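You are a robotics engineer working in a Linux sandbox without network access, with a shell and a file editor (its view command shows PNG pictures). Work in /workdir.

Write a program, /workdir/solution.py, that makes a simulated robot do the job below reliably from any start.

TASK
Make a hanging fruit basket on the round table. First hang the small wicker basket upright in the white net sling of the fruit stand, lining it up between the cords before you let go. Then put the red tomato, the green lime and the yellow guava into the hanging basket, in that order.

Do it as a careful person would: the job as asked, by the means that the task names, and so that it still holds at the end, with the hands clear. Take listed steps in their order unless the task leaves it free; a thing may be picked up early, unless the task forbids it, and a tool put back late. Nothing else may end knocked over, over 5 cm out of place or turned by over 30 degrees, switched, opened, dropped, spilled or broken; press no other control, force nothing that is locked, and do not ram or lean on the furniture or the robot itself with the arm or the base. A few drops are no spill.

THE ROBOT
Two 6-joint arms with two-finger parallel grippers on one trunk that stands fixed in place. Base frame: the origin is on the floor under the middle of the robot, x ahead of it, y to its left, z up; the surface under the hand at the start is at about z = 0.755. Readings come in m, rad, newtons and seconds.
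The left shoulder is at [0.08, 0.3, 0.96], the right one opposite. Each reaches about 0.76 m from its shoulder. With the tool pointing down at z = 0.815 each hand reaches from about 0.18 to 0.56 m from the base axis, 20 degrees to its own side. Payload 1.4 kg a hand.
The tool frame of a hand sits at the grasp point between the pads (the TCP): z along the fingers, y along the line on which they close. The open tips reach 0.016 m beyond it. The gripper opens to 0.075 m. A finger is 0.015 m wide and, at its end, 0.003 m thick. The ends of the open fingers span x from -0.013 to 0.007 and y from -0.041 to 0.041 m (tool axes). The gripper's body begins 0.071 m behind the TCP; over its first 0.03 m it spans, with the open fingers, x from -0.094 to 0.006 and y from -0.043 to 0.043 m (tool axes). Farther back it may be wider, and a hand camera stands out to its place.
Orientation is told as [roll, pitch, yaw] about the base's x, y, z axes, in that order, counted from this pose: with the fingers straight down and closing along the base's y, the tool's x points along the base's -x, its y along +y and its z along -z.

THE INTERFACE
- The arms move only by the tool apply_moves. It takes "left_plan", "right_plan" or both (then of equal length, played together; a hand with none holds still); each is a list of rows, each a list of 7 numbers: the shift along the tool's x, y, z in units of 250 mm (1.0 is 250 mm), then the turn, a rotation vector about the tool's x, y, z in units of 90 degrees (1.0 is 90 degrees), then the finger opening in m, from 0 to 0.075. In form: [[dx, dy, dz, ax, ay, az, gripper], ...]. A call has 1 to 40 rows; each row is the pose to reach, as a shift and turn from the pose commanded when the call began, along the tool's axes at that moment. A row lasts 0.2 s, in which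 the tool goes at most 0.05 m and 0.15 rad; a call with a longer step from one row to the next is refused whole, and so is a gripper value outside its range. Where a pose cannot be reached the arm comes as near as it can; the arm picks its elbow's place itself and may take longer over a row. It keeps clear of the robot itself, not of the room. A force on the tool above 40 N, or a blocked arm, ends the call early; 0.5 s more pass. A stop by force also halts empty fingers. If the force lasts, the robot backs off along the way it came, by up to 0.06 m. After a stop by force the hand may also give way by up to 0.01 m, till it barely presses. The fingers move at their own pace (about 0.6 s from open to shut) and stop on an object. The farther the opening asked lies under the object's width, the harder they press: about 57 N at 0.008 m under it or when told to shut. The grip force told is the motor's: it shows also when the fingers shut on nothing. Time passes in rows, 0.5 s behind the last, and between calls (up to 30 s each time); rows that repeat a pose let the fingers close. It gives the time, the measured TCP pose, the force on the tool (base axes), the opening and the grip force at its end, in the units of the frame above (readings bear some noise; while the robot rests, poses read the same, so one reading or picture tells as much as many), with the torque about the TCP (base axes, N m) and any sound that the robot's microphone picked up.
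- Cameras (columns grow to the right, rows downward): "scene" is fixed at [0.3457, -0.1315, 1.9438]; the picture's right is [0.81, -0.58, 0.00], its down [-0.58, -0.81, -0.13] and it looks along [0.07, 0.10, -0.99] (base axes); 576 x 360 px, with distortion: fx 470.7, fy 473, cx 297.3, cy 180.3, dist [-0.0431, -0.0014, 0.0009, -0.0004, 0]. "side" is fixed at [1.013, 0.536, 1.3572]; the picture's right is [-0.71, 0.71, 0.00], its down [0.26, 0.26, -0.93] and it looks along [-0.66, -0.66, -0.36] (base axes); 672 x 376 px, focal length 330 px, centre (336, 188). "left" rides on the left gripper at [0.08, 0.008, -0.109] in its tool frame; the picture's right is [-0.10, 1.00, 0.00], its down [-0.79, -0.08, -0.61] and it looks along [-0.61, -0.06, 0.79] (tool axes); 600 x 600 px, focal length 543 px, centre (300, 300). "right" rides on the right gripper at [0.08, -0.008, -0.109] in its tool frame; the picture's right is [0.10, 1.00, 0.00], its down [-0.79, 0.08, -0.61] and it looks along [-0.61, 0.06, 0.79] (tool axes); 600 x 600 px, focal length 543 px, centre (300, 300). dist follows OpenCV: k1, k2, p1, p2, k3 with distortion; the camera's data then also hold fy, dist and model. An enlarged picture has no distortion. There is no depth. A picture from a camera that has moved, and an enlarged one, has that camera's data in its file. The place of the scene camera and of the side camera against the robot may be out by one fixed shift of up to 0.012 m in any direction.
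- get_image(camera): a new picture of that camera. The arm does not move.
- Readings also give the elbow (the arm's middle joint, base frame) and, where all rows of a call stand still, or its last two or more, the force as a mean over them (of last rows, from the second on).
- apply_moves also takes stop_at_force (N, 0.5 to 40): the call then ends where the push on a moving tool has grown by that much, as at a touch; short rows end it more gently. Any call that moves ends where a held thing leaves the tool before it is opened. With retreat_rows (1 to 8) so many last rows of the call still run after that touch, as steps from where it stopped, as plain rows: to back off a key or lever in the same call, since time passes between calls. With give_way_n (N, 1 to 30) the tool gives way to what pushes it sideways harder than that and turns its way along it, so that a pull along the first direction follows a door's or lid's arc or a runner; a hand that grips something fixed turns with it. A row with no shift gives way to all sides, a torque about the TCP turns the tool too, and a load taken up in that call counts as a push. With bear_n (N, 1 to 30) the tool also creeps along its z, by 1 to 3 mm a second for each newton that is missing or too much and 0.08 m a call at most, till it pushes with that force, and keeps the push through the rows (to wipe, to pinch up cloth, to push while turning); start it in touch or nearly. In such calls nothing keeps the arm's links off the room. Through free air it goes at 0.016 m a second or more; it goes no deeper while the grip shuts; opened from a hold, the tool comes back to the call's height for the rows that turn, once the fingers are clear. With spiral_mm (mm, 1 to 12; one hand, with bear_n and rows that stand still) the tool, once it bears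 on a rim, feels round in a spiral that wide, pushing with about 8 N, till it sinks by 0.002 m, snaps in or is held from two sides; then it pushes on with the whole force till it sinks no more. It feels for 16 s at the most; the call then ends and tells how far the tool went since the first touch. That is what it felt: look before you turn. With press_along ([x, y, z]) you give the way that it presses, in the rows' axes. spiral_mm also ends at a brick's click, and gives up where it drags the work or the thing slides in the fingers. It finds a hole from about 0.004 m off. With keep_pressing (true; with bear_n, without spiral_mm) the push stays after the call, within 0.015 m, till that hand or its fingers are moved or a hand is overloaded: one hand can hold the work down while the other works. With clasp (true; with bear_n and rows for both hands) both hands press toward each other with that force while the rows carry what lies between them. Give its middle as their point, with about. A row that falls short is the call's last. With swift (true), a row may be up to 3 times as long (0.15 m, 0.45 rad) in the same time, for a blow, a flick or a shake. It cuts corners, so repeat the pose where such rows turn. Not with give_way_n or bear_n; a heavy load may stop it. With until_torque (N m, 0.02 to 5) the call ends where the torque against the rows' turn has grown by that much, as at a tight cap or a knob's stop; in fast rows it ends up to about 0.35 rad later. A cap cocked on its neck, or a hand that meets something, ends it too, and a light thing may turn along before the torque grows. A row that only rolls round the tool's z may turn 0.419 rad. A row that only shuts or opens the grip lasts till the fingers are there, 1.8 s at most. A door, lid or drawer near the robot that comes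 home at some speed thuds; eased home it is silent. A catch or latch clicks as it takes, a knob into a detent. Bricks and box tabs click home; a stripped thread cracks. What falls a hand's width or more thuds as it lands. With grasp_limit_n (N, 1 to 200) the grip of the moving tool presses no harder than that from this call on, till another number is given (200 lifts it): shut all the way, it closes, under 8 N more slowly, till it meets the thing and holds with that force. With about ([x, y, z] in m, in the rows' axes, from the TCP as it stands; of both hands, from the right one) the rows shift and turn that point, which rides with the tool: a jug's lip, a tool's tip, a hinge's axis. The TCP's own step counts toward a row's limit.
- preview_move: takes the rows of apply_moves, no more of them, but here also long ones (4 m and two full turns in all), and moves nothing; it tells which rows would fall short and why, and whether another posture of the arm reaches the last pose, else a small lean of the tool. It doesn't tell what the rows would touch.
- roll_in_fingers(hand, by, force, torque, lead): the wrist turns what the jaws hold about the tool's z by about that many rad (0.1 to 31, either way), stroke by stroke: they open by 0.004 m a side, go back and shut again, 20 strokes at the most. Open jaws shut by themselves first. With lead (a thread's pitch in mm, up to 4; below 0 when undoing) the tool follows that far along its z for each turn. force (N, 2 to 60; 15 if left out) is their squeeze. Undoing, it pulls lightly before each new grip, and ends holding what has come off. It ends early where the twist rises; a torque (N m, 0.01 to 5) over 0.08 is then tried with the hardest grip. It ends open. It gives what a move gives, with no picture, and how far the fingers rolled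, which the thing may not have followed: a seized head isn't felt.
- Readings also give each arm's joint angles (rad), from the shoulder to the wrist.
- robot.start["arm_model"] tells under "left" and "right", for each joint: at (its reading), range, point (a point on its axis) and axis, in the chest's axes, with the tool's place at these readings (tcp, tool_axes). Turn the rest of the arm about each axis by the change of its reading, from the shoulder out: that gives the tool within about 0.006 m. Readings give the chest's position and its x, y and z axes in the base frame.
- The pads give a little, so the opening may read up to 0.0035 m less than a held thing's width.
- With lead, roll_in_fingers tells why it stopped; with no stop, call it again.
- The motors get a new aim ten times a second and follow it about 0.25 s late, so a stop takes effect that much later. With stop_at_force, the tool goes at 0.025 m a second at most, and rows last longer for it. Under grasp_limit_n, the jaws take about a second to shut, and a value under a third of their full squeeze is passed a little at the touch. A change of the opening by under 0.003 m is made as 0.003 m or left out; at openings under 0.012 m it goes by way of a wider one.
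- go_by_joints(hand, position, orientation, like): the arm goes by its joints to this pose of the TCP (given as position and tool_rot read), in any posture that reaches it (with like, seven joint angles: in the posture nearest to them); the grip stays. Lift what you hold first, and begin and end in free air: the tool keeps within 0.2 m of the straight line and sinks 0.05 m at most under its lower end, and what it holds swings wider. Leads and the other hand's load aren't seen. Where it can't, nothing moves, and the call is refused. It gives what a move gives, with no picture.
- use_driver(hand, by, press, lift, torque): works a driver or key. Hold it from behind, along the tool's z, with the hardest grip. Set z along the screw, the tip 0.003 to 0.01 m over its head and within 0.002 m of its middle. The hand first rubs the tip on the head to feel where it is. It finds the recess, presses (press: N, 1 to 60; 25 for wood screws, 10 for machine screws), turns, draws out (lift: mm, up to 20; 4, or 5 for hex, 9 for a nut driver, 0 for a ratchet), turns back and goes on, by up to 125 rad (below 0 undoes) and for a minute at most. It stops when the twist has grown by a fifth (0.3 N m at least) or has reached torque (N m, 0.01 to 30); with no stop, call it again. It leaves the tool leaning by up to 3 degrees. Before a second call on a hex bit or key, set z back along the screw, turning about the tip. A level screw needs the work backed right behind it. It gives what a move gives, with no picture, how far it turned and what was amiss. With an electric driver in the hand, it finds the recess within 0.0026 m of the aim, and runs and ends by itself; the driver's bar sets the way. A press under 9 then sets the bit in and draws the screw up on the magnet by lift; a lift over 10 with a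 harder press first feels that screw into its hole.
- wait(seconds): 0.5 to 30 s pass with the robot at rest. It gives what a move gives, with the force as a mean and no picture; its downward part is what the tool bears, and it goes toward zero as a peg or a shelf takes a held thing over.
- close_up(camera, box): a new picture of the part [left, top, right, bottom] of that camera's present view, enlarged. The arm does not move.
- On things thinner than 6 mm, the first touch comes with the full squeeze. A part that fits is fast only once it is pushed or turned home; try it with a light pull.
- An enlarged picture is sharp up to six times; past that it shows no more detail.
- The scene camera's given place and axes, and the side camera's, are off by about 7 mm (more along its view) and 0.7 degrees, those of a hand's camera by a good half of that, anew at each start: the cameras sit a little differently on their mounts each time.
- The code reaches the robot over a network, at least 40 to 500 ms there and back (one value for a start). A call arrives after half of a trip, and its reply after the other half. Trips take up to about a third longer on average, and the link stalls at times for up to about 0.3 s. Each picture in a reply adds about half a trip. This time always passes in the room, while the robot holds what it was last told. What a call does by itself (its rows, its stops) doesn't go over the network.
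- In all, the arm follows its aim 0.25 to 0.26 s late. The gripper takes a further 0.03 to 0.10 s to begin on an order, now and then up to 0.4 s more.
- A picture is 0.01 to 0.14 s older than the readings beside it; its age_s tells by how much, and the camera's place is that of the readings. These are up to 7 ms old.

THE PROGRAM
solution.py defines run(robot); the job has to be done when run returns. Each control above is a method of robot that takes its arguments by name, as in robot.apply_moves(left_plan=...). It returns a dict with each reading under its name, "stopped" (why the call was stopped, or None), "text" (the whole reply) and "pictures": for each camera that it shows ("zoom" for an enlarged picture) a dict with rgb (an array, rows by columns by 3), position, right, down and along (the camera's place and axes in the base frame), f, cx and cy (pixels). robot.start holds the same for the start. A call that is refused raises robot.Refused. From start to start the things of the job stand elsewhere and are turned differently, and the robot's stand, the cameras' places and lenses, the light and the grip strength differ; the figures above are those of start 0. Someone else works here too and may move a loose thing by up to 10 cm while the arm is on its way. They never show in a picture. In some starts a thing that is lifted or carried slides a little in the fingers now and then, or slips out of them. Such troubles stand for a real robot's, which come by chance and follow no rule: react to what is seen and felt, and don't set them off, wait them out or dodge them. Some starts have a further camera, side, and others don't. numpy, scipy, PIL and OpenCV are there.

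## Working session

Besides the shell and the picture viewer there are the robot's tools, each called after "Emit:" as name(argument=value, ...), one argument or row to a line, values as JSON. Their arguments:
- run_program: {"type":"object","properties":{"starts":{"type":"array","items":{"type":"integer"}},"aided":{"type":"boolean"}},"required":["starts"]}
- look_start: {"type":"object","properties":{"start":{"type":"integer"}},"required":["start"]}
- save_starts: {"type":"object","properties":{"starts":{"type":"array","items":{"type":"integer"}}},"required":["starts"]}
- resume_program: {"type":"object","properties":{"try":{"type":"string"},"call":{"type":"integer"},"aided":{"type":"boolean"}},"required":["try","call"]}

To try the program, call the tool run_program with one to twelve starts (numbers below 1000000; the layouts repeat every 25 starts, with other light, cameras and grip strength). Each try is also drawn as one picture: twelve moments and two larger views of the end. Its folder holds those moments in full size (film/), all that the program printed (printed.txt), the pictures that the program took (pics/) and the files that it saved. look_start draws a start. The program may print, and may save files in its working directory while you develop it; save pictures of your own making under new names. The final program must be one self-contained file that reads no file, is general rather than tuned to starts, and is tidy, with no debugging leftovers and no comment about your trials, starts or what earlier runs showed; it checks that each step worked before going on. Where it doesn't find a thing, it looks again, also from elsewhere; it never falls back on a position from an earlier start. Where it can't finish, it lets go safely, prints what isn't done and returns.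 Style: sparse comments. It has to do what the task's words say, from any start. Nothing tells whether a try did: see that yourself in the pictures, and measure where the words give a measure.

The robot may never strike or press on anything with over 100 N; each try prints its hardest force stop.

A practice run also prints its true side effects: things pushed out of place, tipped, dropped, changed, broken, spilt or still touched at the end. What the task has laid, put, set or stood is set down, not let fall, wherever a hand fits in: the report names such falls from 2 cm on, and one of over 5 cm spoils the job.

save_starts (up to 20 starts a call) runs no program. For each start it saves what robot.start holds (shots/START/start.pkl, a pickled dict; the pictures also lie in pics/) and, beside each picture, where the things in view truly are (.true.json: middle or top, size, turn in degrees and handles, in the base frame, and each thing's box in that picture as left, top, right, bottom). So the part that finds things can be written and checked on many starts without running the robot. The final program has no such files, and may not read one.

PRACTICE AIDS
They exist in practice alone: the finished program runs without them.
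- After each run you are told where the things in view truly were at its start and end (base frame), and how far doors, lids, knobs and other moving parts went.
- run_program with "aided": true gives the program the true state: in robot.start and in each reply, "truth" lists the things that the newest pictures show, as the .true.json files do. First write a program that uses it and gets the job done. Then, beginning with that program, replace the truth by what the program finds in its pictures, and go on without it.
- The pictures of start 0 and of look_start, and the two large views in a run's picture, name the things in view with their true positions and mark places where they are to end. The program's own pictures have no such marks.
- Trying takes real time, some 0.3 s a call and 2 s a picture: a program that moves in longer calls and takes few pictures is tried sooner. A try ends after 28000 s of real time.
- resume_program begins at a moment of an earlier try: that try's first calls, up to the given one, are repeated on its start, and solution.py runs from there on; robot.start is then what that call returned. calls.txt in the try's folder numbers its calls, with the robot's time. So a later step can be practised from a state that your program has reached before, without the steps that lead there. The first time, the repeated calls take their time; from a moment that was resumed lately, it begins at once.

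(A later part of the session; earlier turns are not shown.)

```bash
cd /workdir && cat src/p5_room.py src/p6_job.py
```

```text
# ---------------------------------------------------------------- keeping clear

def basket_balls(around, levels, radius):
    return balls(np.vstack([ring(*[FOOT_R - 0.002 + t * (RIM_R - FOOT_R + 0.002)] * 2, 0.003 + t * (RIM_Z - 0.003), around)[0]
                            for t in np.linspace(0, 1, levels)]), radius)


def fruit_balls(name):
    length, width = FRUIT[name]
    return balls(np.outer([-1, 0, 1], [(length - width) / 2, 0, 0]), width / 2)


def stand_balls():
    points, directions, radii = STAND_BARS
    bars = [np.c_[points + along * directions, radii] for along in (-0.006, 0, 0.006)]
    return np.vstack(bars + [balls(ring(r, r, 0.008, n)[0], 0.01) for r, n in ((0.04, 12), (0.077, 40))])


SHAPES = {"stand": stand_balls(), "basket": basket_balls(72, 10, RIM_TUBE), **{name: fruit_balls(name) for name in FRUIT}}
LOADS = {**SHAPES, "basket": basket_balls(18, 3, 0.007)}
HEADROOM = 1.42


def gap(body, obstacle):
    """For each pose of a body, its least distance from the obstacle; both are made of balls."""
    distance, index = cKDTree(obstacle[:, :3]).query(body[..., :3], distance_upper_bound=0.25)
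    return (np.minimum(distance, 0.25) - np.append(obstacle[:, 3], 0)[index] - body[..., 3]).min(-1)


class Room:
    """Where the things and the arms are, and the ways between them."""

    def __init__(self, arms):
        self.arms, self.things = arms, {}

    def other(self, arm):
        return next(other for other in self.arms if other is not arm)

    def gaps(self, arm, poses, opening, load=None):
        """Least distances from everything for tool poses; load is a held thing's name and pose in the hand."""
        joints, margin, body = arm.body(poses, opening)
        if load:
            body = np.concatenate([body, placed(poses @ load[1], LOADS[load[0]])], -2)
        other = self.other(arm)
        found = {name: gap(body, placed(pose, SHAPES[name])) for name, pose in self.things.items()
                 if not (load and name == load[0])}
        found["arm"] = gap(body, other.body(other.pose, OPEN)[2]) - 0.03
        found["table"] = (body[..., 2] - body[..., 3]).min(-1) - TABLE_Z
        found["lamp"] = HEADROOM - np.where(body[..., 0] > 0.35, body[..., 2] + body[..., 3], 0).max(-1)
        return joints, margin, found

    def clearance(self, arm, poses, opening, load=None, **allowed):
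        """The least gap, with so much added to those that may be narrow; far below zero where out of reach."""
        reachable = arm.body(poses, opening)[1] > 0.003
        result = np.full(len(poses), -1.0)
        if reachable.any():
            _, margin, gaps = self.gaps(arm, poses[reachable], opening, load)
            result[reachable] = np.min([0.015 + margin] + [value + allowed.get(name, 0) for name, value in gaps.items()], 0)
        return result

    def route(self, arm, goal, load=None):
        """Stops on a way to the goal that keeps wide of everything, as far as its two ends allow."""
        def judge(vias):
            stops = [arm.pose, *vias, goal]
            path = np.concatenate([[arm.pose]] + [line(a, b, 0.02, 0.1) for a, b in itertools.pairwise(stops)])
            joints, margin, gaps = self.gaps(arm, path, arm.grip, load)
            gaps["table"] = 0.01 + 0.3 * gaps["table"]
            gaps["reach"] = 0.02 + 2 * margin
            room = np.array(list(gaps.values()))
            steps = np.arange(len(path))
            wanted = np.minimum(room[:, :1] + 0.004 * steps, room[:, -1:] + 0.004 * steps[::-1]).clip(None, 0.04)
            strides = np.abs(np.diff(joints, axis=0)).max(1)
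            cost = strides.sum() + 0.02 * len(path) + 3000 * (np.maximum(wanted - room, 0) ** 2).sum()
            safe = (room > np.minimum(room[:, [0, -1]].min(1, keepdims=True) - 0.004, 0.015)).all() and strides.max() < 0.6
            return cost + 50 * (not safe), safe, (room > wanted - 0.006).all()

        random = np.random.default_rng(0)
        vias, (cost, safe, wide) = [], judge([])
        thirds = line(arm.pose, goal, 1e-3, 1e-2)
        thirds = thirds[[len(thirds) // 3, 2 * len(thirds) // 3]]
        for attempt in range(600):
            if safe and (wide or attempt > 150):
                return vias + [goal]
            fresh = not vias or attempt % 3 == 0 and (attempt < 60 or not safe)
            size = random.uniform(0.02, 0.12) if fresh else random.uniform(0.005, 0.04)
            common = random.standard_normal(6) + [0, 0, 0.7 * fresh, 0, 0, 0]
            trial = [nudged(via, (common + 0.6 * random.standard_normal(6)) * size * [1, 1, 1, 2, 2, 2], via[:3, 3])
                     for via in (thirds if fresh else vias)]
            verdict = judge(trial)
            if verdict[0] < cost:
                vias, (cost, safe, wide) = trial, verdict
        raise Setback(f"no clear way for the {arm.side} arm")

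    def travel(self, arm, goal, load=None):
        arm.follow(self.route(arm, goal, load), 0.022 if load else 0.032)


# ---------------------------------------------------------------- the job

STAND_MIDDLE, BASKET_MIDDLE = np.array([0.085, 0, 0.22]), np.array([0, 0, 0.035])
BACK_OFF = frame(p=-0.07 * unit(np.array([0.5, 0, 0.85])))
HOVER, RIM_OPENING, RIM_FORCE, FRUIT_FORCE = 0.055, 0.05, 40, 6
CLEAR_FIT = 0.14


def rim_grip(slant):
    """The tool's pose in the basket's frame, with one finger on either side of the wall."""
    outward = np.array([np.cos(WALL_LEAN), 0, -np.sin(WALL_LEAN)])
    down = np.array([-np.sin(WALL_LEAN), 0, -np.cos(WALL_LEAN)])
    along = np.cos(slant) * down - np.sin(slant) * np.array([0, 1, 0])
    return frame(np.c_[np.cross(outward, along), outward, along], [RIM_R, 0, RIM_Z] + 0.018 * down)


def spins(step):
    return upright(np.zeros(3), rad(np.arange(0, 360, step)))


def levelled(pose, z):
    return upright([*pose[:2, 3], z], yaw_of(pose))


def best(scores, least, what):
    if scores.max() < least:
        raise Setback(f"no room to {what}")
    return int(scores.argmax())


class Job(Room):
    def __init__(self, robot):
        super().__init__([Arm(robot, side) for side in SIDES])
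        self.cameras = [Camera(robot, name) for name in ("scene", "side") if name in robot.start["pictures"]]
        self.held = None

    @property
    def seat(self):
        return self.things["stand"] @ frame(p=SEAT)

    # ------------------------------------------------------------ looking

    def park(self, arm):
        sign = SIDES[arm.side]
        home = frame(aim(0.0, rad(35)), [0.36, 0.37 * sign, 1.02])
        if norm((home - arm.pose)[:3, 3]) > 0.04:
            self.travel(arm, home)

    def face(self, arm, target, distance, heading=None, dip=0.3):
        """Takes the hand's camera to where it has the target in the free part of its picture."""
        natural = np.arctan2(target[1] - 0.3 * SIDES[arm.side], target[0] - 0.06)
        swing, pitch, far = grid(rad(np.arange(-60, 61, 10)), rad(np.arange(10, 66, 5)), [0.85, 1, 1.15])
        poses = arm.aimed_at(target, aim((natural if heading is None else heading) + swing, pitch), far * distance, dip)
        room = self.clearance(arm, poses, OPEN, table=-0.03).clip(None, 0.035)
        self.travel(arm, poses[best(room - 0.01 * np.abs(swing) - 0.008 * pitch - 0.02 * np.abs(far - 1), 0, "look")])

    def views(self, middle, radius):
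        """Pictures of a part of the room: from the fixed cameras, again with the arms away, then from the hands."""
        for camera in self.cameras:
            yield camera, camera.look(middle, radius)
        idle = [arm for arm in self.arms if not (self.held and self.held[0] is arm)]
        for arm in idle:
            self.park(arm)
        for camera in self.cameras:
            yield camera, camera.look(middle, radius)
        for arm in idle:
            self.face(arm, middle, 0.3 + 0.6 * radius)
            yield arm, arm.look()
            self.park(arm)

    def locate_stand(self):
        known = self.things.get("stand")
        middle, radius = (np.array([0.55, -0.05, 0.93]), 0.33) if known is None else (apply(known, STAND_MIDDLE), 0.24)
        for camera, view in self.views(middle, radius):
            fits = []
            for guess in stand_guesses(view)[:2]:
                pivot = apply(guess, STAND_MIDDLE)
                spread = camera.doubt(pivot) + doubt(pivot, [0.006, 0.006, 0], [0, 0, 0.04])
                fits.append(fit([view], stand_outline, guess, pivot, spread))
            seen, quality = max(fits, key=lambda result: result[1])
            if quality > CLEAR_FIT:
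                self.things["stand"] = levelled(seen, STAND_Z)
                if not camera.known:
                    camera.correct(self.things["stand"] @ inv(seen))
                return
        raise Setback("the stand is not to be seen")

    def aligned_view(self, camera):
        """A picture of the stand, with the camera's place corrected by it; None if it does not show."""
        stand = self.things["stand"]
        pivot = apply(stand, STAND_MIDDLE)
        view = camera.look(pivot, 0.19)
        seen, quality = fit([view], stand_outline, stand, pivot, camera.doubt(pivot) + doubt(pivot, 0.002, 0.005))
        if quality < CLEAR_FIT:
            return None
        camera.correct(stand @ inv(seen))
        view.pose = stand @ inv(seen) @ view.pose
        return view

    def watch(self, arm):
        """Points the hand's camera across the sling and corrects the hand's place by what it shows."""
        across = yaw_of(self.things["stand"]) - np.pi / 2
        across -= np.pi * round(across / np.pi)
        self.face(arm, apply(self.seat, [-0.01, 0, 0.0]), 0.4, across if arm.side == "right" else None, 0.27)
        if self.aligned_view(arm) is None:
            self.locate_stand()
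            if self.aligned_view(arm) is None:
                raise Setback(f"the {arm.side} hand does not see the stand")

    def locate_basket(self):
        for camera, view in self.views(np.array([0.5, 0.1, 0.8]), 0.33):
            for guess in basket_guesses(view)[:2]:
                pivot = apply(guess, BASKET_MIDDLE)
                seen, quality = fit([view], basket_outline, guess, pivot, camera.doubt(pivot) + doubt(pivot, [0.007, 0.007, 0.002], 0.01))
                if quality > CLEAR_FIT:
                    self.things["basket"] = levelled(seen, TABLE_Z)
                    return
        raise Setback("the basket is not to be seen")

    def measure_basket(self, guess, watchers, shift, twist):
        """The basket's pose at the sling, from all cameras that see both."""
        views = [view for view in map(self.aligned_view, self.cameras + watchers) if view]
        if not views:
            raise Setback("the sling is not to be seen")
        pivot = apply(guess, BASKET_MIDDLE)
        seen, quality = fit(views, basket_outline, guess, pivot, doubt(pivot, shift, [twist, twist, 0.01]))
        if quality < CLEAR_FIT:
            raise Setback("the basket is not to be seen at the sling")
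        return seen

    def fruit_in(self, view, name, places):
        pose, quality = find_fruit(view, name, places)
        return pose if quality > 0.55 else None

    def locate_fruit(self, name):
        for _, view in self.views(np.array([0.42, 0.0, 0.78]), 0.3):
            for each in FRUIT:
                if each not in self.inside():
                    pose = self.fruit_in(view, each, table_places(each))
                    if pose is not None:
                        self.things[each] = levelled(pose, TABLE_Z + FRUIT[each][1] / 2)
                        if each == name:
                            name = None
            if name is None:
                return
        raise Setback(f"the {name} is not to be seen")

    def inside(self):
        return [name for name in FRUIT if name in self.things and self.things[name][2, 3] > self.seat[2, 3]]

    # ------------------------------------------------------------ the basket

    def hanging_poses(self, arm, in_hand):
        """Tool poses that seat the basket, turned every way, and how good each is."""
        poses = self.seat @ spins(7.5) @ inv(in_hand)
        room = [self.clearance(arm, way, RIM_OPENING, basket=1) for way in (poses, shifted(poses, HOVER * UP), poses @ BACK_OFF)]
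        return poses, np.min(room, 0)

    def plan_rim_grip(self):
        basket, options = self.things["basket"], []
        for arm, slant in itertools.product(self.arms, rad([42, 35, 49])):
            poses = basket @ spins(7.5) @ rim_grip(slant)
            room = np.min([self.clearance(arm, way, RIM_OPENING, basket=1, table=0.015)
                           for way in (poses, poses @ BACK_OFF, shifted(poses, 0.05 * UP))], 0).clip(None, 0.035)
            joints = arm.body(poses, RIM_OPENING)[0]
            score = (room + min(self.hanging_poses(arm, inv(rim_grip(slant)))[1].max(), 0.03)
                     - 0.004 * np.abs(joints[:, 5]) - 0.02 * abs(slant - rad(42)) + 0.005 * SIDES[arm.side])
            options.append((score.max(), arm, inv(basket) @ poses[score.argmax()]))
        return options[best(np.array([option[0] for option in options]), 0.02, "take the basket")][1:]

    def take_basket(self):
        arm, grip = self.plan_rim_grip()
        if not arm.known:
            self.watch(arm)
            arm, grip = self.plan_rim_grip()
        basket = self.things["basket"]
        pivot = apply(basket, BASKET_MIDDLE)
        arm.grip = RIM_OPENING
        pitch, far, swing = grid(rad([25, 32, 40, 48]), [0.27, 0.3, 0.34], rad([-30, -15, 0, 15, 30]))
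        heading = np.arctan2(*(basket @ grip)[1::-1, 2])
        poses = arm.aimed_at(pivot, aim(heading + swing, pitch), far)
        room = self.clearance(arm, poses, RIM_OPENING).clip(None, 0.03)
        self.travel(arm, poses[best(room - 0.1 * far - 0.01 * np.abs(swing) - 0.005 * pitch, -0.03, "look at the basket")])
        seen, quality = fit([arm.look()], basket_outline, basket, pivot, arm.doubt(pivot) + doubt(pivot, 0.004, 0.02))
        if quality < CLEAR_FIT:
            raise Setback("the basket is not where it was")
        self.things["basket"] = seen
        self.travel(arm, seen @ grip @ BACK_OFF)
        arm.nudge(seen @ grip)
        arm.settle(seen @ grip, 0.003)
        arm.fingers(0, RIM_FORCE)
        if not 0.003 < arm.opening < 0.016:
            arm.fingers(RIM_OPENING)
            arm.nudge(arm.pose @ BACK_OFF)
            raise Setback("the fingers missed the basket's rim")
        self.held = arm, "basket", inv(grip), arm.pose
        arm.nudge(shifted(arm.pose, 0.05 * UP))
        return arm, inv(grip)

    def hang_basket(self):
        self.locate_basket()
        arm, in_hand = self.take_basket()
        watcher = self.other(arm)
        self.things["basket"] = arm.pose @ in_hand
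        self.watch(watcher)
        poses, room = self.hanging_poses(arm, in_hand)
        goal = poses[best(room - 0.002 * np.abs(arm.body(poses, 0)[0][:, 5]), 0, "hang the basket")]
        self.travel(arm, shifted(goal, HOVER * UP), ("basket", in_hand))
        arm.settle(shifted(goal, HOVER * UP))
        yaw, heights = yaw_of(goal @ in_hand), [0.03, 0.012, 0.0]
        for attempt in range(9):
            basket = self.measure_basket(arm.pose @ in_hand, [watcher], *((0.004, 0.04) if attempt else (0.008, 0.07)))
            in_hand = inv(arm.pose) @ basket
            offset = (basket - self.seat)[:3, 3]
            lined_up = norm(offset[:2]) < 0.004 and tilt_of(basket) < rad(4)
            if lined_up and len(heights) == 1 and offset[2] < 0.004:
                break
            if len(heights) > 1 and (lined_up or heights[0] > 0.02) and attempt:
                heights.pop(0)
            goal = upright(self.seat[:3, 3] + heights[0] * UP, yaw) @ inv(in_hand)
            arm.nudge(goal, 0.008)
            arm.settle(goal, 0.0015, 2 if heights[0] else 1)
        else:
            raise Setback("the basket would not line up between the cords")
        arm.fingers(0.04)
        self.held = None
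        arm.nudge(arm.pose @ BACK_OFF, 0.01)
        self.things["basket"] = basket
        self.park(arm)
        self.things["basket"] = self.measure_basket(basket, [watcher], 0.005, 0.07)
        self.watch(watcher)

    # ------------------------------------------------------------ the fruit

    def plan_fruit_grip(self, name):
        fruit, options = self.things[name], []
        length, width = FRUIT[name]
        heading, pitch, lean = grid(rad(np.arange(-180, 180, 10)), rad([0, 10, 20, 30]), rad([-10, 0, 10]))
        askew = np.abs(np.sin(heading - yaw_of(fruit))) * (length - width)
        poses = frame(aim(heading, pitch, lean), fruit[:3, 3] + 0.003 * UP)
        for arm, opening in itertools.product(self.arms, (OPEN, 0.066)):
            room = np.min([self.clearance(arm, way, opening, **{name: 1}, table=0.03)
                           for way in (poses, poses @ frame(p=[0, 0, -0.07]))], 0).clip(None, 0.025)
            roll = arm.body(poses, opening)[0][:, 5]
            score = (room - 1.2 * askew - 0.04 * np.abs(lean) - 0.012 * np.abs(pitch - rad(22)) - 0.002 * np.abs(roll)
                     - 0.5 * (OPEN - opening) - 0.004 * SIDES[arm.side])
            options.append((score.max(), arm, opening, poses[score.argmax(), :3, :3]))
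        return options[best(np.array([option[0] for option in options]), -0.02, f"take the {name}")][1:]

    def take_fruit(self, name):
        arm, opening, axes = self.plan_fruit_grip(name)
        self.park(self.other(arm))
        arm.grip = opening
        back = frame(p=[0, 0, -0.07])
        self.travel(arm, frame(axes, self.things[name][:3, 3]) @ back)
        near = self.things[name][:3, 3] + np.c_[tuple(grid(*[np.arange(-0.03, 0.031, 0.004)] * 2, [0]))]
        seen = self.fruit_in(arm.look(), name, near)
        if seen is None:
            raise Setback(f"the {name} is not where it was")
        self.things[name] = seen
        goal = frame(axes, seen[:3, 3] + 0.003 * UP)
        arm.nudge(goal @ frame(p=[0, 0, -0.05]))
        arm.nudge(goal @ frame(p=[0, 0, -0.012]))
        arm.nudge(goal)
        arm.settle(goal, 0.003, 2)
        arm.fingers(0, FRUIT_FORCE)
        if arm.opening < 0.034:
            arm.fingers(opening)
            arm.nudge(arm.pose @ back)
            raise Setback(f"the fingers missed the {name}")
        in_hand = inv(arm.pose) @ seen
        self.held = arm, name, in_hand, arm.pose
        arm.nudge(arm.pose @ frame(p=[0, 0, -0.05]))
        return arm, in_hand

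    def plan_laying(self, arm, name, in_hand):
        """The tool's pose, in the basket's frame, that lays the fruit low and leaves room for the rest."""
        basket = self.things["basket"]
        length, width = FRUIT[name]
        others = [placed(inv(basket) @ self.things[each], SHAPES[each]) for each in self.inside() if each != name]
        others = np.vstack(others + [balls([[0, 0, -1]], 0)])
        x, y = grid(*[np.arange(-0.04, 0.041, 0.008)] * 2)
        spots = np.c_[x, y, 0 * x][np.hypot(x, y) < 0.0405]
        heading, pitch, spot = grid(rad(np.arange(-180, 180, 15)), rad([20, 30, 40, 50]), np.arange(len(spots)))
        axes = basket[:3, :3].T @ aim(heading, pitch)
        poses = frame(axes, spots[spot] - axes @ in_hand[:3, 3])
        fruit = placed(poses @ in_hand, SHAPES[name])
        apart = norm(fruit[:, :, None, :2] - others[:, :2], axis=-1)
        touch = width / 2 + others[:, 3] + 0.001
        on_others = np.where(apart < touch, others[:, 2] + np.sqrt(np.maximum(touch ** 2 - apart ** 2, 0)), 0).max(-1)
        on_wall = FLOOR_Z + ((norm(fruit[..., :2], axis=-1) - FLOOR_R) * np.cos(WALL_LEAN) + width / 2 + 0.002) / np.sin(WALL_LEAN)
        floor = (FLOOR_Z + width / 2 - fruit[..., 2]).max(1)
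        rest = (np.maximum(on_others, on_wall) - fruit[..., 2]).max(1).clip(floor)
        poses[:, 2, 3] += rest + 0.002
        raised = rest - FLOOR_Z - width / 2
        taken = norm(fruit[:, :, None, :2] - spots[:, :2], axis=-1).min(1) < width / 2 + 0.021
        free = norm(spots[:, None, :2] - others[:, :2], axis=-1).min(1) > 0.043
        left = (free & ~taken).mean(1) * (name != list(FRUIT)[-1])
        usable = np.flatnonzero(raised < raised.min() + 0.02)
        allowed = {name: 1, "basket": 0.012, "stand": 0.004, **{each: 0.018 for each in self.inside()}}
        room = np.full(len(poses), -1.0)
        room[usable] = self.clearance(arm, basket @ poses[usable], arm.opening + 0.012, **allowed).clip(None, 0.022)
        above = arm.body(shifted(basket @ poses, 0.075 * UP), OPEN)[1]
        score = np.minimum(room, 0.015 + above) - 0.6 * raised + 0.025 * left
        return poses[best(score, -0.005, f"lay the {name} in the basket")]

    def put_fruit(self, name):
        self.locate_fruit(name)
        arm, in_hand = self.take_fruit(name)
        laid = self.plan_laying(arm, name, in_hand)
        basket = self.things["basket"]
        self.travel(arm, shifted(basket @ laid, 0.075 * UP), (name, in_hand))
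        arm.settle(shifted(basket @ laid, 0.075 * UP))
        arm.look()
        goal = basket @ laid
        arm.nudge(shifted(goal, 0.03 * UP))
        arm.look()
        arm.nudge(shifted(goal, 0.01 * UP))
        arm.nudge(goal, 0.005)
        arm.look()
        self.things[name] = arm.pose @ in_hand
        arm.fingers(arm.opening + 0.012)
        self.held = None
        arm.nudge(shifted(arm.pose, 0.075 * UP))
        arm.grip = OPEN
        self.watch(arm)
        self.look_inside([arm])

    def look_inside(self, watchers):
        self.things["basket"] = basket = self.measure_basket(self.things["basket"], watchers, 0.004, 0.05)
        view = self.cameras[0].look(apply(basket, BASKET_MIDDLE), 0.1)
        x, y = grid(*[np.arange(-0.06, 0.061, 0.003)] * 2)
        for name in self.inside():
            pose = self.fruit_in(view, name, apply(basket, np.c_[x, y, 0 * x + FLOOR_Z + FRUIT[name][1] / 2]))
            if pose is not None:
                self.things[name] = pose


def run(robot):
    job = Job(robot)
    job.locate_stand()
    job.locate_fruit("tomato")
    job.hang_basket()
    for name in FRUIT:
        job.put_fruit(name)
```

```bash
cd /workdir && cat src/z_log.py dev.py mont.py
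```

```text
# ==== development logging, not part of the final program
import pickle as _pk, traceback as _tb, time as _time
np.set_printoptions(suppress=True, linewidth=200, precision=1)
_L = {'n': 0, 'truth': {}, 'rec': [], 'job': None, 't': 0}
_NM = {'bread basket': 'basket', 'macrame banana stand': 'stand', 'plum tomato': 'tomato', 'lime': 'lime', 'guava': 'guava'}
class _Rec:
    def __init__(s, r): s._r = r; s.start = r.start; s.Refused = r.Refused; s._see(r.start)
    def _see(s, rep):
        for t in rep.get('truth') or []:
            if t['name'] in _NM: _L['truth'][_NM[t['name']]] = t
        _L['t'] = rep.get('t', _L['t'])
    def __getattr__(s, k):
        def f(**kw):
            rep = getattr(s._r, k)(**kw); _L['n'] += 1; s._see(rep)
            j = _L['job']
            _L['rec'].append({'n': _L['n'], 'call': k, 'kw': {a: b for a, b in kw.items() if 'plan' not in a}, 'truth': dict(_L['truth']),
                              'reply': {a: b for a, b in rep.items() if a not in ('pictures', 'truth')},
                              'things': dict(j.things) if j else {}, 'held': j.held[1:] if j and j.held else None,
                              'arms': {a.side: (a.twist, a.offset, a.command) for a in j.arms} if j else {},
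                              'fix': {c.name: c.fix for c in j.cameras} if j else {}, 'stack': [x.name for x in _tb.extract_stack() if x.filename.endswith('solution.py')][2:-1]})
            if rep.get('stopped'): print('   STOP', _L['n'], rep['stopped'], '|', rep['text'][:200].replace('\n', ' '))
            return rep
        return f
_U = np.array([-1, 1, 0]) / 2 ** .5; _V = np.array([-1, -1, 0]) / 2 ** .5
def _true_stand():
    t = _L['truth']['stand']; a = rad(t['yaw']); u = np.array([np.cos(a), np.sin(a), 0])
    return upright(np.array(t['centre']) - .062 * u - [0, 0, .18], a)
def _rel(name, pose):
    j = _L['job']; mid = apply(pose, [0, 0, .0335] if name == 'basket' else [0, 0, 0])
    s = f"{name} {apply(inv(j.things['stand']), mid) * 1e3}" + (f" tilt {np.degrees(tilt_of(pose)):.1f}" if name == 'basket' else f" yaw {np.degrees(yaw_of(pose)):.0f}")
    if name in _L['truth'] and 'stand' in _L['truth']:
        t = _L['truth'][name]; s += f" | true {apply(inv(_true_stand()), t['centre']) * 1e3} tilt {t['tilt']} yaw {t['yaw']}"
    return s
def _say(*a): print(f"[{_L['n']} {_L['t']:.0f}s]", *a)
def _wrap(owner, name, after):
    old = owner[name] if isinstance(owner, dict) else getattr(owner, name, None)
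    if old is None: return
    def new(*a, **k):
        r = old(*a, **k); after(r, *a, **k); return r
    owner.__setitem__(name, new) if isinstance(owner, dict) else setattr(owner, name, new)
def _fitlog(r, views, shape, guess, pivot, spread, *a):
    _L['rec'][-1].setdefault('fits', []).append((shape.__name__, [v.pose for v in views], guess, pivot, spread, r))
    _say(' fit', shape.__name__[:5], len(views), 'q %.2f' % r[1], 'd', (apply(r[0] @ inv(guess), pivot) - pivot) * 1e3, np.degrees(turn_of(r[0][:3, :3] @ guess[:3, :3].T)), _L['rec'][-1]['kw'].get('camera'))
_wrap(globals(), 'fit', _fitlog)
def _fruitlog(r, view, name, places, *a, **k):
    _L['rec'][-1].setdefault('fruit', []).append((name, view.pose, places if len(places) < 3000 else None, r))
    _say(' fruit', _L['rec'][-1]['kw'].get('camera'), 'q %.2f' % r[1], _rel(name, r[0]) if r[0] is not None and 'stand' in _L['job'].things else name)
_wrap(globals(), 'find_fruit', _fruitlog)
_wrap(Job, '__init__', lambda r, s, robot: _L.__setitem__('job', s))
_wrap(Job, 'measure_basket', lambda r, *a, **k: _say('measured', _rel('basket', r)))
_wrap(Arm, 'correct', lambda r, s, by: _say(' bias', s.side, s.offset * 1e3, np.degrees(turn_of(s.twist))))
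_wrap(Arm, 'fingers', lambda r, s, *a, **k: _say('fingers', s.side, a, 'opening', s.opening, 'tcp', apply(inv(_L['job'].things['stand']), s.pose[:3, 3]) * 1e3, 'head %.0f pitch %.0f' % (np.degrees(np.arctan2(s.pose[1, 2], s.pose[0, 2])), np.degrees(np.arccos(-s.pose[2, 2])))))
_wrap(Setback, '__init__', lambda r, s, *a: _say('SETBACK', *a))
_run = run
def run(robot):
    try: _run(_Rec(robot))
    except Exception: print(_tb.format_exc()[-900:])
    finally:
        _pk.dump(_L['rec'], open('log.pkl', 'wb'))
        for k, v in _L['job'].things.items():
            if k != 'stand' and 'stand' in _L['job'].things: print('end', _rel(k, v))
import numpy as np, cv2, json, pickle, glob, os, time, sys
from PIL import Image
for _f in sorted(glob.glob('src/p[0-9]*.py')): exec(compile(open(_f).read(),_f,'exec'))
np.set_printoptions(suppress=True,linewidth=200,precision=4)
def loadpic(f):
    f=f[:-4] if f.endswith('.png') else f
    p=json.load(open(f+'.json')); p={k:(np.array(v) if isinstance(v,list) else v) for k,v in p.items()}
    p['rgb']=np.array(Image.open(f+'.png').convert('RGB')); return p
U=np.array([-1,1,0])/2**.5; V=np.array([-1,-1,0])/2**.5
def shot_truth(s):
    T={}
    for f in glob.glob(f'shots/{s%25}/pics/*.true.json'):
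        for t in json.load(open(f))['things']: T[t['name']]=t
    return T
def stand_origin(s):
    c=np.array(shot_truth(s)['macrame banana stand']['centre']); return c-0.062*U-[0,0,.18]
def true_stand(s): return upright(stand_origin(s),rad(135))
def mount(side):
    s=SIDES[side]; M=np.array([[-.1*s,.995,0],[-.786,-.079*s,-.613],[-.61,-.061*s,.79]]).T
    return frame(turn(turn_of(M)),[.08,.008*s,-.109])
def overlay(v,items,sc=1):
    im=np.clip(v.rgb,0,255).astype(np.uint8); im[v.free==0]//=2
    im=cv2.resize(im,None,fx=sc,fy=sc,interpolation=cv2.INTER_CUBIC)
    for shape,pose,col in items:
        o=Outline(v,shape,pose,pose[:3,3])
        for s in (1,-1):
            uv=o.pixels+s*o.half[:,None]*o.across
            for a,b in zip((uv-2*o.along+.5)*sc-.5,(uv+2*o.along+.5)*sc-.5): cv2.line(im,tuple(np.clip(np.round(a),-999,9999).astype(int).tolist()),tuple(np.clip(np.round(b),-999,9999).astype(int).tolist()),col,1)
    return im
def sheet(ims,cols,sc=1,labels=None,out='/tmp/m.png'):
    ims=[cv2.resize(i,None,fx=sc,fy=sc,interpolation=cv2.INTER_AREA) for i in ims]
    h=max(i.shape[0] for i in ims); w=max(i.shape[1] for i in ims); W=np.zeros((h*((len(ims)+cols-1)//cols),w*cols,3),np.uint8)
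    for k,i in enumerate(ims):
        i=i.copy()
        if labels: cv2.putText(i,str(labels[k]),(2,12),0,.42,(0,0,0),3); cv2.putText(i,str(labels[k]),(2,12),0,.42,(0,255,255),1)
        W[h*(k//cols):h*(k//cols)+i.shape[0],w*(k%cols):w*(k%cols)+i.shape[1]]=i
    Image.fromarray(W).save(out)
NM={'tomato':'plum tomato','lime':'lime','guava':'guava'}
def fruit_overlay(v,n,places,size=160,**kw):
    place,rays=fruit_edge(v,n,places)
    if place is None: return np.zeros((size,size,3),np.uint8),None,0
    p,q=find_fruit(v,n,places,**kw)
    c,d=v.project(place); r=.05*v.f/d; k=size/(2*r)
    M=np.array([[k,0,size/2-k*c[0]],[0,k,size/2-k*c[1]]])
    im=cv2.warpAffine(np.clip(v.rgb,0,255).astype(np.uint8),M,(size,size),flags=cv2.INTER_CUBIC)
    P=lambda x: tuple(np.round(M@np.r_[v.project(x)[0],1]).astype(int).tolist())
    for ray in rays: cv2.circle(im,P(v.eye+ray),1,(0,255,255),-1)
    if p is not None:
        cv2.line(im,P(apply(p,[-FRUIT[n][0]/2,0,0])),P(apply(p,[FRUIT[n][0]/2,0,0])),(0,0,255),1); cv2.circle(im,P(p[:3,3]),int(FRUIT[n][1]/2*v.f/v.project(p[:3,3])[1]*k),(0,0,255),1)
    return im,p,q
import sys
from PIL import Image, ImageDraw
# usage: mont.py cols scale files...
cols=int(sys.argv[1]); sc=float(sys.argv[2]); fs=sys.argv[3:]
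ims=[Image.open(f).convert('RGB') for f in fs]
w=int(max(i.width for i in ims)*sc); h=int(max(i.height for i in ims)*sc)
W=Image.new('RGB',(w*cols,h*((len(ims)+cols-1)//cols)))
for k,(i,f) in enumerate(zip(ims,fs)):
    i=i.resize((int(i.width*sc),int(i.height*sc)),Image.LANCZOS)
    ImageDraw.Draw(i).text((2,2),'/'.join(f.split('/')[1:]).replace('pics/','').replace('.png',''),fill=(0,255,255))
    W.paste(i,(w*(k%cols),h*(k//cols)))
W.save('/tmp/m.png')
```

```bash
cd /workdir && ls runs runs/012_start0 runs/012_start0/film && ls runs/012_start0/pics | grep png | tr '\n' ' '
```

```text
runs:
003_start0
004_start0
004_start15
004_start4
004_start8
005_start0
006_start0
007_start0
008_start0
009_start0
010_start0
011_start0
012_start0
013_start4
013_start7
014_start0
014_start18
014_start7

runs/012_start0:
calls.txt
film
film.png
log.pkl
pics
printed.txt
solution.py

runs/012_start0/film:
00_0s.png
01_12s.png
02_28s.png
03_41s.png
04_51s.png
05_62s.png
06_79s.png
07_95s.png
08_105s.png
09_125s.png
10_143s.png
11_153s.png
000_left.png 000_right.png 000_scene.png 000_side.png 001_zoom.png 002_zoom.png 003_zoom.png 006_left.png 008_left.png 016_right.png 022_zoom.png 023_zoom.png 024_right.png 029_zoom.png 030_zoom.png 031_right.png 036_zoom.png 037_zoom.png 038_right.png 042_zoom.png 043_zoom.png 044_right.png 048_zoom.png 049_zoom.png 050_right.png 053_zoom.png 054_zoom.png 056_right.png 061_zoom.png 062_zoom.png 063_right.png 066_right.png 067_zoom.png 070_right.png 083_right.png 085_right.png 089_right.png 093_right.png 095_zoom.png 096_zoom.png 097_right.png 098_zoom.png 099_zoom.png 102_right.png 114_right.png 116_right.png 119_right.png 124_right.png 125_zoom.png 126_zoom.png 127_right.png 128_zoom.png 129_zoom.png 132_right.png 
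```

View /workdir/start0/pics/000_side.png

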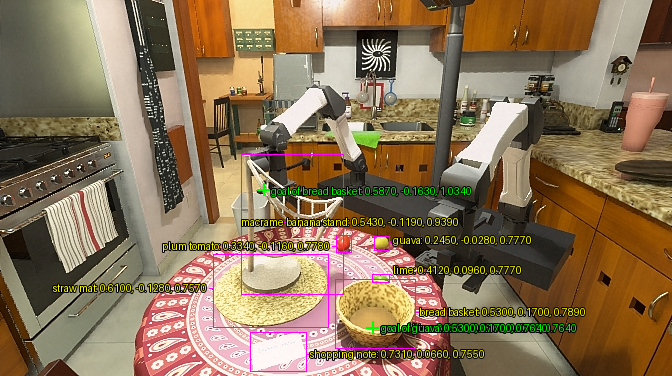

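View /workdir/start0/pics/000_scene.png

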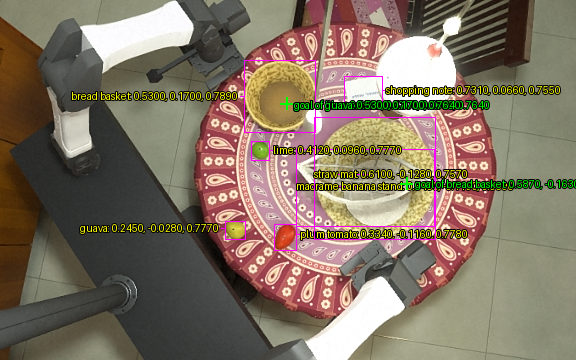

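View /workdir/runs/012_start0/film.png

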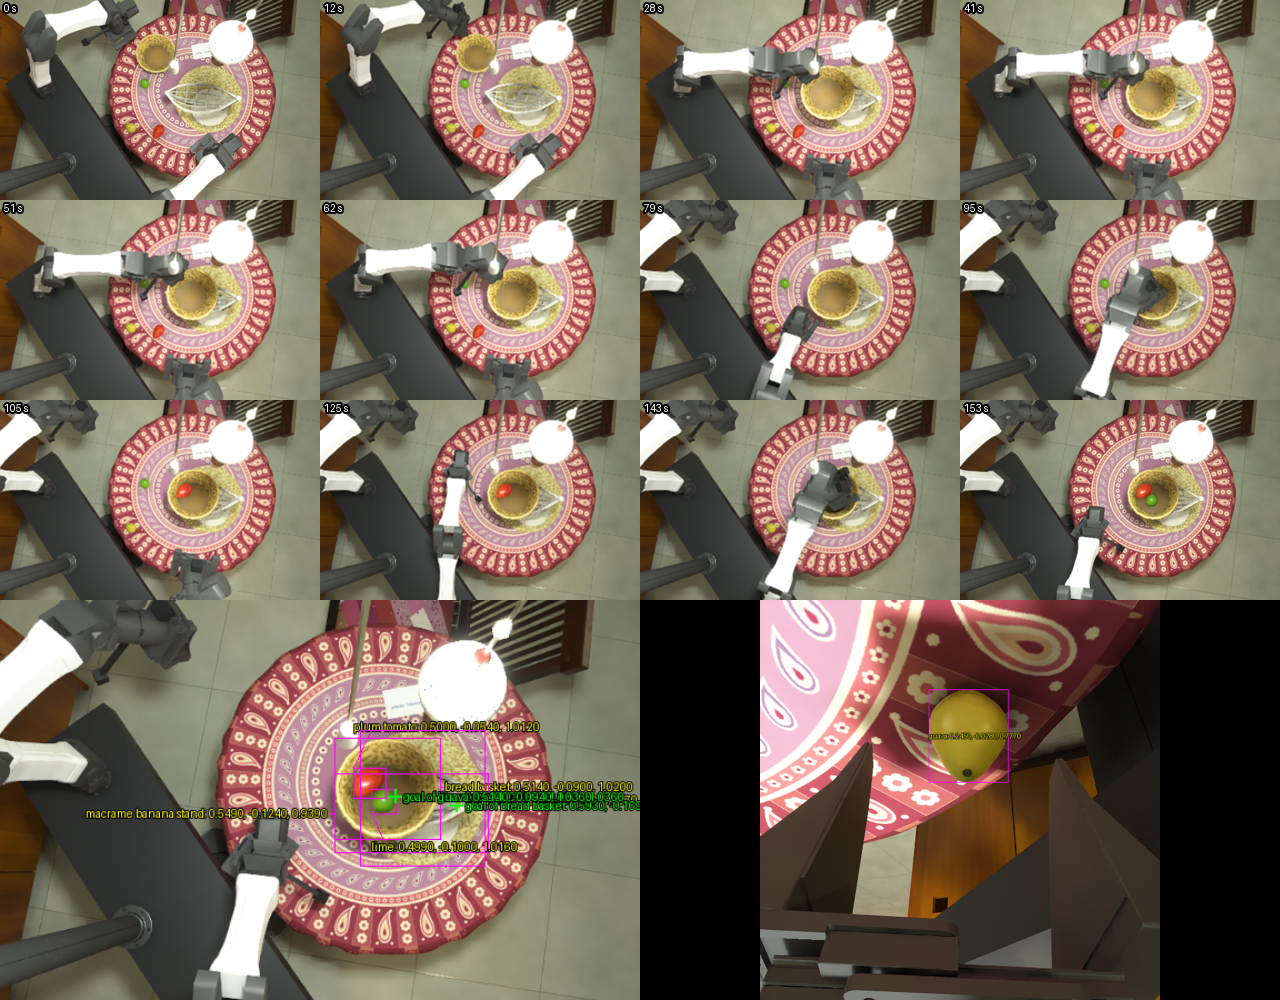

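```bash
cd /workdir && cat runs/012_start0/printed.txt | cut -c1-220 && python mont.py 4 0.55 runs/012_start0/pics/{008_left,024_right,050_right,066_right,070_right,083_right,089_right,093_right,102_right,114_right,128_zoom,132_right}.png
```

```text
[1 0s]  fit stand 1 q 0.35 d [ 1.9 -0.8 -1.1] [ 0.1 -0.  -0.3] scene
[1 0s]  fit stand 1 q 0.30 d [-1.6  6.3 -4.1] [ 0.4  0.1 -2.2] scene
[2 0s]  fruit scene q 1.00 tomato [213.4 144.2  19.1] yaw 22 | true [211.9 145.7  19. ] tilt 0 yaw 18.0
[2 0s]  fruit scene q 1.00 lime [307.  -61.   18.1] yaw 96 | true [306.7 -59.4  18. ] tilt 0 yaw 79.0
[2 0s]  fruit scene q 1.00 guava [337.  144.5  18.2] yaw 117 | true [337.1 146.4  18. ] tilt 0 yaw -75.0
[3 0s]  fit baske 1 q 0.33 d [ 2.  -6.2 -0.5] [-0. -0. -0.] scene
[5 6s]  fit stand 1 q 0.39 d [ -0.6 -23.4   3.1] [-2.1 -0.9 -1.7] left
[5 6s]  bias left [-2.1 12.3  6.2] [2.1 0.9 1.7]
[7 10s]  fit baske 1 q 0.30 d [6.9 1.5 3.8] [-0.8  0.6  0.5] left
[10 17s] fingers left (0, 40) opening 0.0051 tcp [ 310.7 -267.9   44.9] head -36 pitch 46
[13 21s]  fit stand 1 q 0.33 d [ 17.5 -17.8   6.9] [ 0.1 -1.9 -2.1] right
[13 21s]  bias right [-7.8 11.4 -0.5] [-0.1  1.9  2.1]
[18 31s]  fit stand 1 q 0.22 d [-0.8  1.4 -0.3] [0.1 0.1 0. ] scene
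[19 31s]  fit stand 1 q 0.35 d [  5.  -10.3  17.4] [-0.4  0.3  0. ] side
[20 31s]  fit stand 1 q 0.33 d [-0.1 -0.2 -0. ] [ 0.1 -0.1 -0.1] right
[20 31s]  bias right [-7.4 11.7  0.1] [-0.3  2.   2.2]
[20 31s]  fit baske 3 q 0.28 d [-8.2  4.3 -3.5] [-1.2 -2.6  0. ] right
[20 31s] measured basket [120.2   2.5 306.5] tilt 2.1 | true [121.4   2.8 305. ] tilt 2 yaw -35.0
[24 37s]  fit stand 1 q 0.23 d [0.  0.6 0. ] [-0.  0.  0.] scene
[25 37s]  fit stand 1 q 0.32 d [0.2 0.  0.2] [-0.  0. -0.] side
[26 37s]  fit stand 1 q 0.29 d [-0.1  0.1 -0. ] [ 0.1 -0.  -0. ] right
[26 37s]  bias right [-7.1 11.7  0.4] [-0.4  2.   2.2]
[26 37s]  fit baske 3 q 0.29 d [-3.1 -1.9  1.3] [ 0.  -0.7  0. ] right
[26 37s] measured basket [112.4   3.3 293.2] tilt 0.5 | true [112.2   2.1 291. ] tilt 2 yaw -36.0
[30 42s]  fit stand 1 q 0.22 d [-0.1 -0.6 -0.2] [0.1 0.  0. ] scene
[31 42s]  fit stand 1 q 0.31 d [ 0.1 -0.1 -0.1] [-0.  0. -0.] side
[32 42s]  fit stand 1 q 0.30 d [0.1 0.  0.2] [ 0.2 -0.1 -0. ] right
[32 42s]  bias right [-6.9 12.   0.9] [-0.5  2.1  2.2]
[32 42s]  fit baske 3 q 0.29 d [-0.5 -0.  -1. ] [-0.1  0.1  0. ] right
[32 42s] measured basket [112.2  -0.2 273.6] tilt 0.2 | true [110.8  -2.1 272. ] tilt 2 yaw -36.0
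[35 47s]  fit stand 1 q 0.22 d [ 0.5 -3.3  0.2] [-0.1 -0.1 -0.1] scene
[36 47s]  fit stand 1 q 0.31 d [0.1 0.  0.1] [-0.  0. -0.] side
[37 47s]  fit stand 1 q 0.28 d [-0.   0.3 -0.1] [ 0.1 -0.1  0. ] right
[37 47s]  bias right [-6.9 12.   1.3] [-0.6  2.1  2.2]
[37 47s]  fit baske 3 q 0.28 d [-1.7  5.   2.3] [ 0.6  1.2 -0. ] right
[37 47s] measured basket [115.8  -2.  270.2] tilt 0.6 | true [110.1  -1.4 267. ] tilt 1 yaw -36.0
[40 51s]  fit stand 1 q 0.23 d [-0.5 -0.8  0. ] [-0. -0. -0.] scene
[41 51s]  fit stand 1 q 0.32 d [ 0.4 -0.1 -0.2] [-0.  0. -0.] side
[42 51s]  fit stand 1 q 0.30 d [ 0.4 -0.1  0.1] [ 0.2 -0.  -0.2] right
[42 51s]  bias right [-6.9 12.   1.6] [-0.8  2.1  2.4]
[42 51s]  fit baske 3 q 0.29 d [ 0.7  1.1 -0.7] [ 1.8  0.2 -0. ] right
[42 51s] measured basket [114.6  -0.8 267.2] tilt 1.8 | true [110.1   0.  265. ] tilt 1 yaw -36.0
[45 56s]  fit stand 1 q 0.22 d [ 0.8 -1.2 -0. ] [ 0.  -0.  -0.1] scene
[46 56s]  fit stand 1 q 0.31 d [ 5.6 -3.8  0.1] [0.  0.  0.1] side
[47 56s]  fit stand 1 q 0.28 d [ 5.3 -5.4  0. ] [-0.1 -0.3 -0.8] right
[47 56s]  bias right [-9.5 14.8  2.3] [-0.7  2.4  3.1]
[47 56s]  fit baske 3 q 0.28 d [-0.2  1.7  0.2] [-0.6  0.1  0. ] right
[47 56s] measured basket [109.2  -1.7 266. ] tilt 1.4 | true [110.1   0.  264. ] tilt 3 yaw -36.0
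[48 60s] fingers left (0.04,) opening 0.0402 tcp [146.2 -57.6 277.9] head -22 pitch 45
[51 66s]  fit stand 1 q 0.23 d [-0.2 -0.3 -0.1] [ 0. -0. -0.] scene
[52 66s]  fit stand 1 q 0.32 d [ 0.7 -0.3  0.1] [-0.  0. -0.] side
[53 66s]  fit stand 1 q 0.29 d [ 0.9  0.7 -0.9] [0.  0.3 0.1] right
[53 66s]  bias right [-11.4  14.6   2.5] [-0.7  2.1  3. ]
[53 66s]  fit baske 3 q 0.31 d [-8.4  1.6 -1.4] [-4.3 -2.  -0. ] right
[53 66s] measured basket [116.2   3.  264.6] tilt 6.1 | true [111.5   0.  262. ] tilt 5 yaw -37.0
[55 69s]  fit stand 1 q 0.29 d [-0.6  1.  -0.4] [-0.1 -0.   0.3] right
[55 69s]  bias right [-11.4  14.    2.8] [-0.6  2.2  2.7]
[56 69s]  fruit scene q 1.00 tomato [215.7 141.4  19.1] yaw 21 | true [219.7 146.4  19. ] tilt 0 yaw 18.0
[56 69s]  fruit scene q 1.00 lime [309.9 -63.3  18.2] yaw 97 | true [314.4 -58.7  18. ] tilt 0 yaw 79.0
[56 69s]  fruit scene q 1.00 guava [339.4 141.9  18.2] yaw 112 | true [344.8 147.1  18. ] tilt 0 yaw -75.0
[58 73s]  fruit right q 0.83 tomato [224.8 126.7   4.7] yaw 18 | true [219.7 146.4  19. ] tilt 0 yaw 18.0
[64 85s] fingers right (0, 6) opening 0.0696 tcp [229.4 127.6  17.3] head 24 pitch 19
[74 101s] fingers right (0.054599999999999996,) opening 0.0546 tcp [132.6   6.5 282.5] head 0 pitch 42
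[77 105s]  fit stand 1 q 0.27 d [ 1.4 -2.4  1.1] [-0.2 -0.1 -0.1] right
[77 105s]  bias right [-12.   15.7   1.6] [-0.5  2.3  2.9]
[78 105s]  fit stand 1 q 0.23 d [-0.8 -3.4 -0. ] [-0.1  0.  -0. ] scene
[79 105s]  fit stand 1 q 0.31 d [ 0.1 -0.1  0.1] [-0.  0. -0.] side
[80 105s]  fit stand 1 q 0.28 d [-0.6 -1.   1.1] [-0.4 -0.2  0.2] right
[80 105s]  bias right [-11.5  16.2   0. ] [-0.1  2.4  2.7]
[80 105s]  fit baske 3 q 0.30 d [ 1.9  3.4 -1.7] [-1.3  2.4 -0. ] right
[80 105s] measured basket [117.2  -0.6 262.9] tilt 6.9 | true [110.8   0.7 261. ] tilt 8 yaw -39.0
[81 105s]  fruit scene q 0.83 tomato [142.3 -20.  250.1] yaw -3 | true [146.1 -13.4 253. ] tilt 65 yaw 8.0
[82 105s]  fruit scene q 1.00 lime [311.9 -66.8  18.2] yaw 98 | true [314.4 -58.7  18. ] tilt 0 yaw 79.0
[82 105s]  fruit scene q 1.00 guava [341.4 138.9  18.2] yaw 114 | true [344.8 147.1  18. ] tilt 0 yaw -75.0
[84 115s]  fruit right q 0.85 lime [336.2 -78.9   8. ] yaw 99 | true [314.4 -58.7  18. ] tilt 0 yaw 79.0
[90 125s] fingers right (0, 6) opening 0.0402 tcp [339.2 -77.1  19.2] head 91 pitch 20
[100 141s] fingers right (0.052199999999999996,) opening 0.0522 tcp [ 90.4  -8.1 272.6] head -15 pitch 50
[103 145s]  fit stand 1 q 0.29 d [-0.  -0.5 -0.7] [ 0.1  0.2 -0. ] right
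[103 145s]  bias right [-11.9  16.7   0.3] [-0.2  2.2  2.8]
[104 145s]  fit stand 1 q 0.25 d [-0.7 -0.  -0.1] [-0.  0.  0.] scene
[105 145s]  fit stand 1 q 0.31 d [ 0.1 -0.3 -0.2] [ 0. -0. -0.] side
[106 145s]  fit stand 1 q 0.29 d [ 0.   0.2 -0.2] [0.1 0.1 0.1] right
[106 145s]  bias right [-12.2  17.    0.6] [-0.3  2.2  2.7]
[106 145s]  fit baske 3 q 0.31 d [ 6.  -4.4  2.4] [-0.3  1.9 -0. ] right
[106 145s] measured basket [109.9  -1.7 265.3] tilt 7.4 | true [110.8   0.7 261. ] tilt 8 yaw -39.0
[107 145s]  fruit scene q 0.85 tomato [142.  -20.3 251.6] yaw 178 | true [146.1 -14.8 253. ] tilt 65 yaw 9.0
[107 145s]  fruit scene q 0.98 lime [109.6  10.4 254.3] yaw -2 | true [114.3  18.4 257. ] tilt 88 yaw -91.0
[108 145s]  fruit scene q 1.00 guava [340.9 138.1  18.2] yaw 114 | true [344.8 147.1  18. ] tilt 0 yaw -75.0
[110 153s]  fruit right q 0.42 guava [373.1 126.   12.8] yaw 35 | true [344.8 147.1  18. ] tilt 0 yaw -75.0
[110 153s] SETBACK the guava is not where it was
Traceback (most recent call last):
  File "solution.py", line 1136, in run
    try: _run(_Rec(robot))
         ~~~~^^^^^^^^^^^^^
  File "solution.py", line 1078, in run
    job.put_fruit(name)
    ~~~~~~~~~~~~~^^^^^^
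  File "solution.py", line 1042, in put_fruit
    arm, in_hand = self.take_fruit(name)
                   ~~~~~~~~~~~~~~~^^^^^^
  File "solution.py", line 992, in take_fruit
    raise Setback(f"the {name} is not where it was")
<run_path>.Setback: the guava is not where it was

end tomato [142.  -20.3 251.6] yaw 178 | true [146.1 -14.8 253. ] tilt 65 yaw 9.0
end lime [109.6  10.4 254.3] yaw -2 | true [114.3  18.4 257. ] tilt 88 yaw -91.0
end guava [340.9 138.1  18.8] yaw 114 | true [344.8 147.1  18. ] tilt 0 yaw -75.0
end basket [109.9  -1.7 265.3] tilt 7.4 | true [110.8   0.7 261. ] tilt 8 yaw -39.0
```

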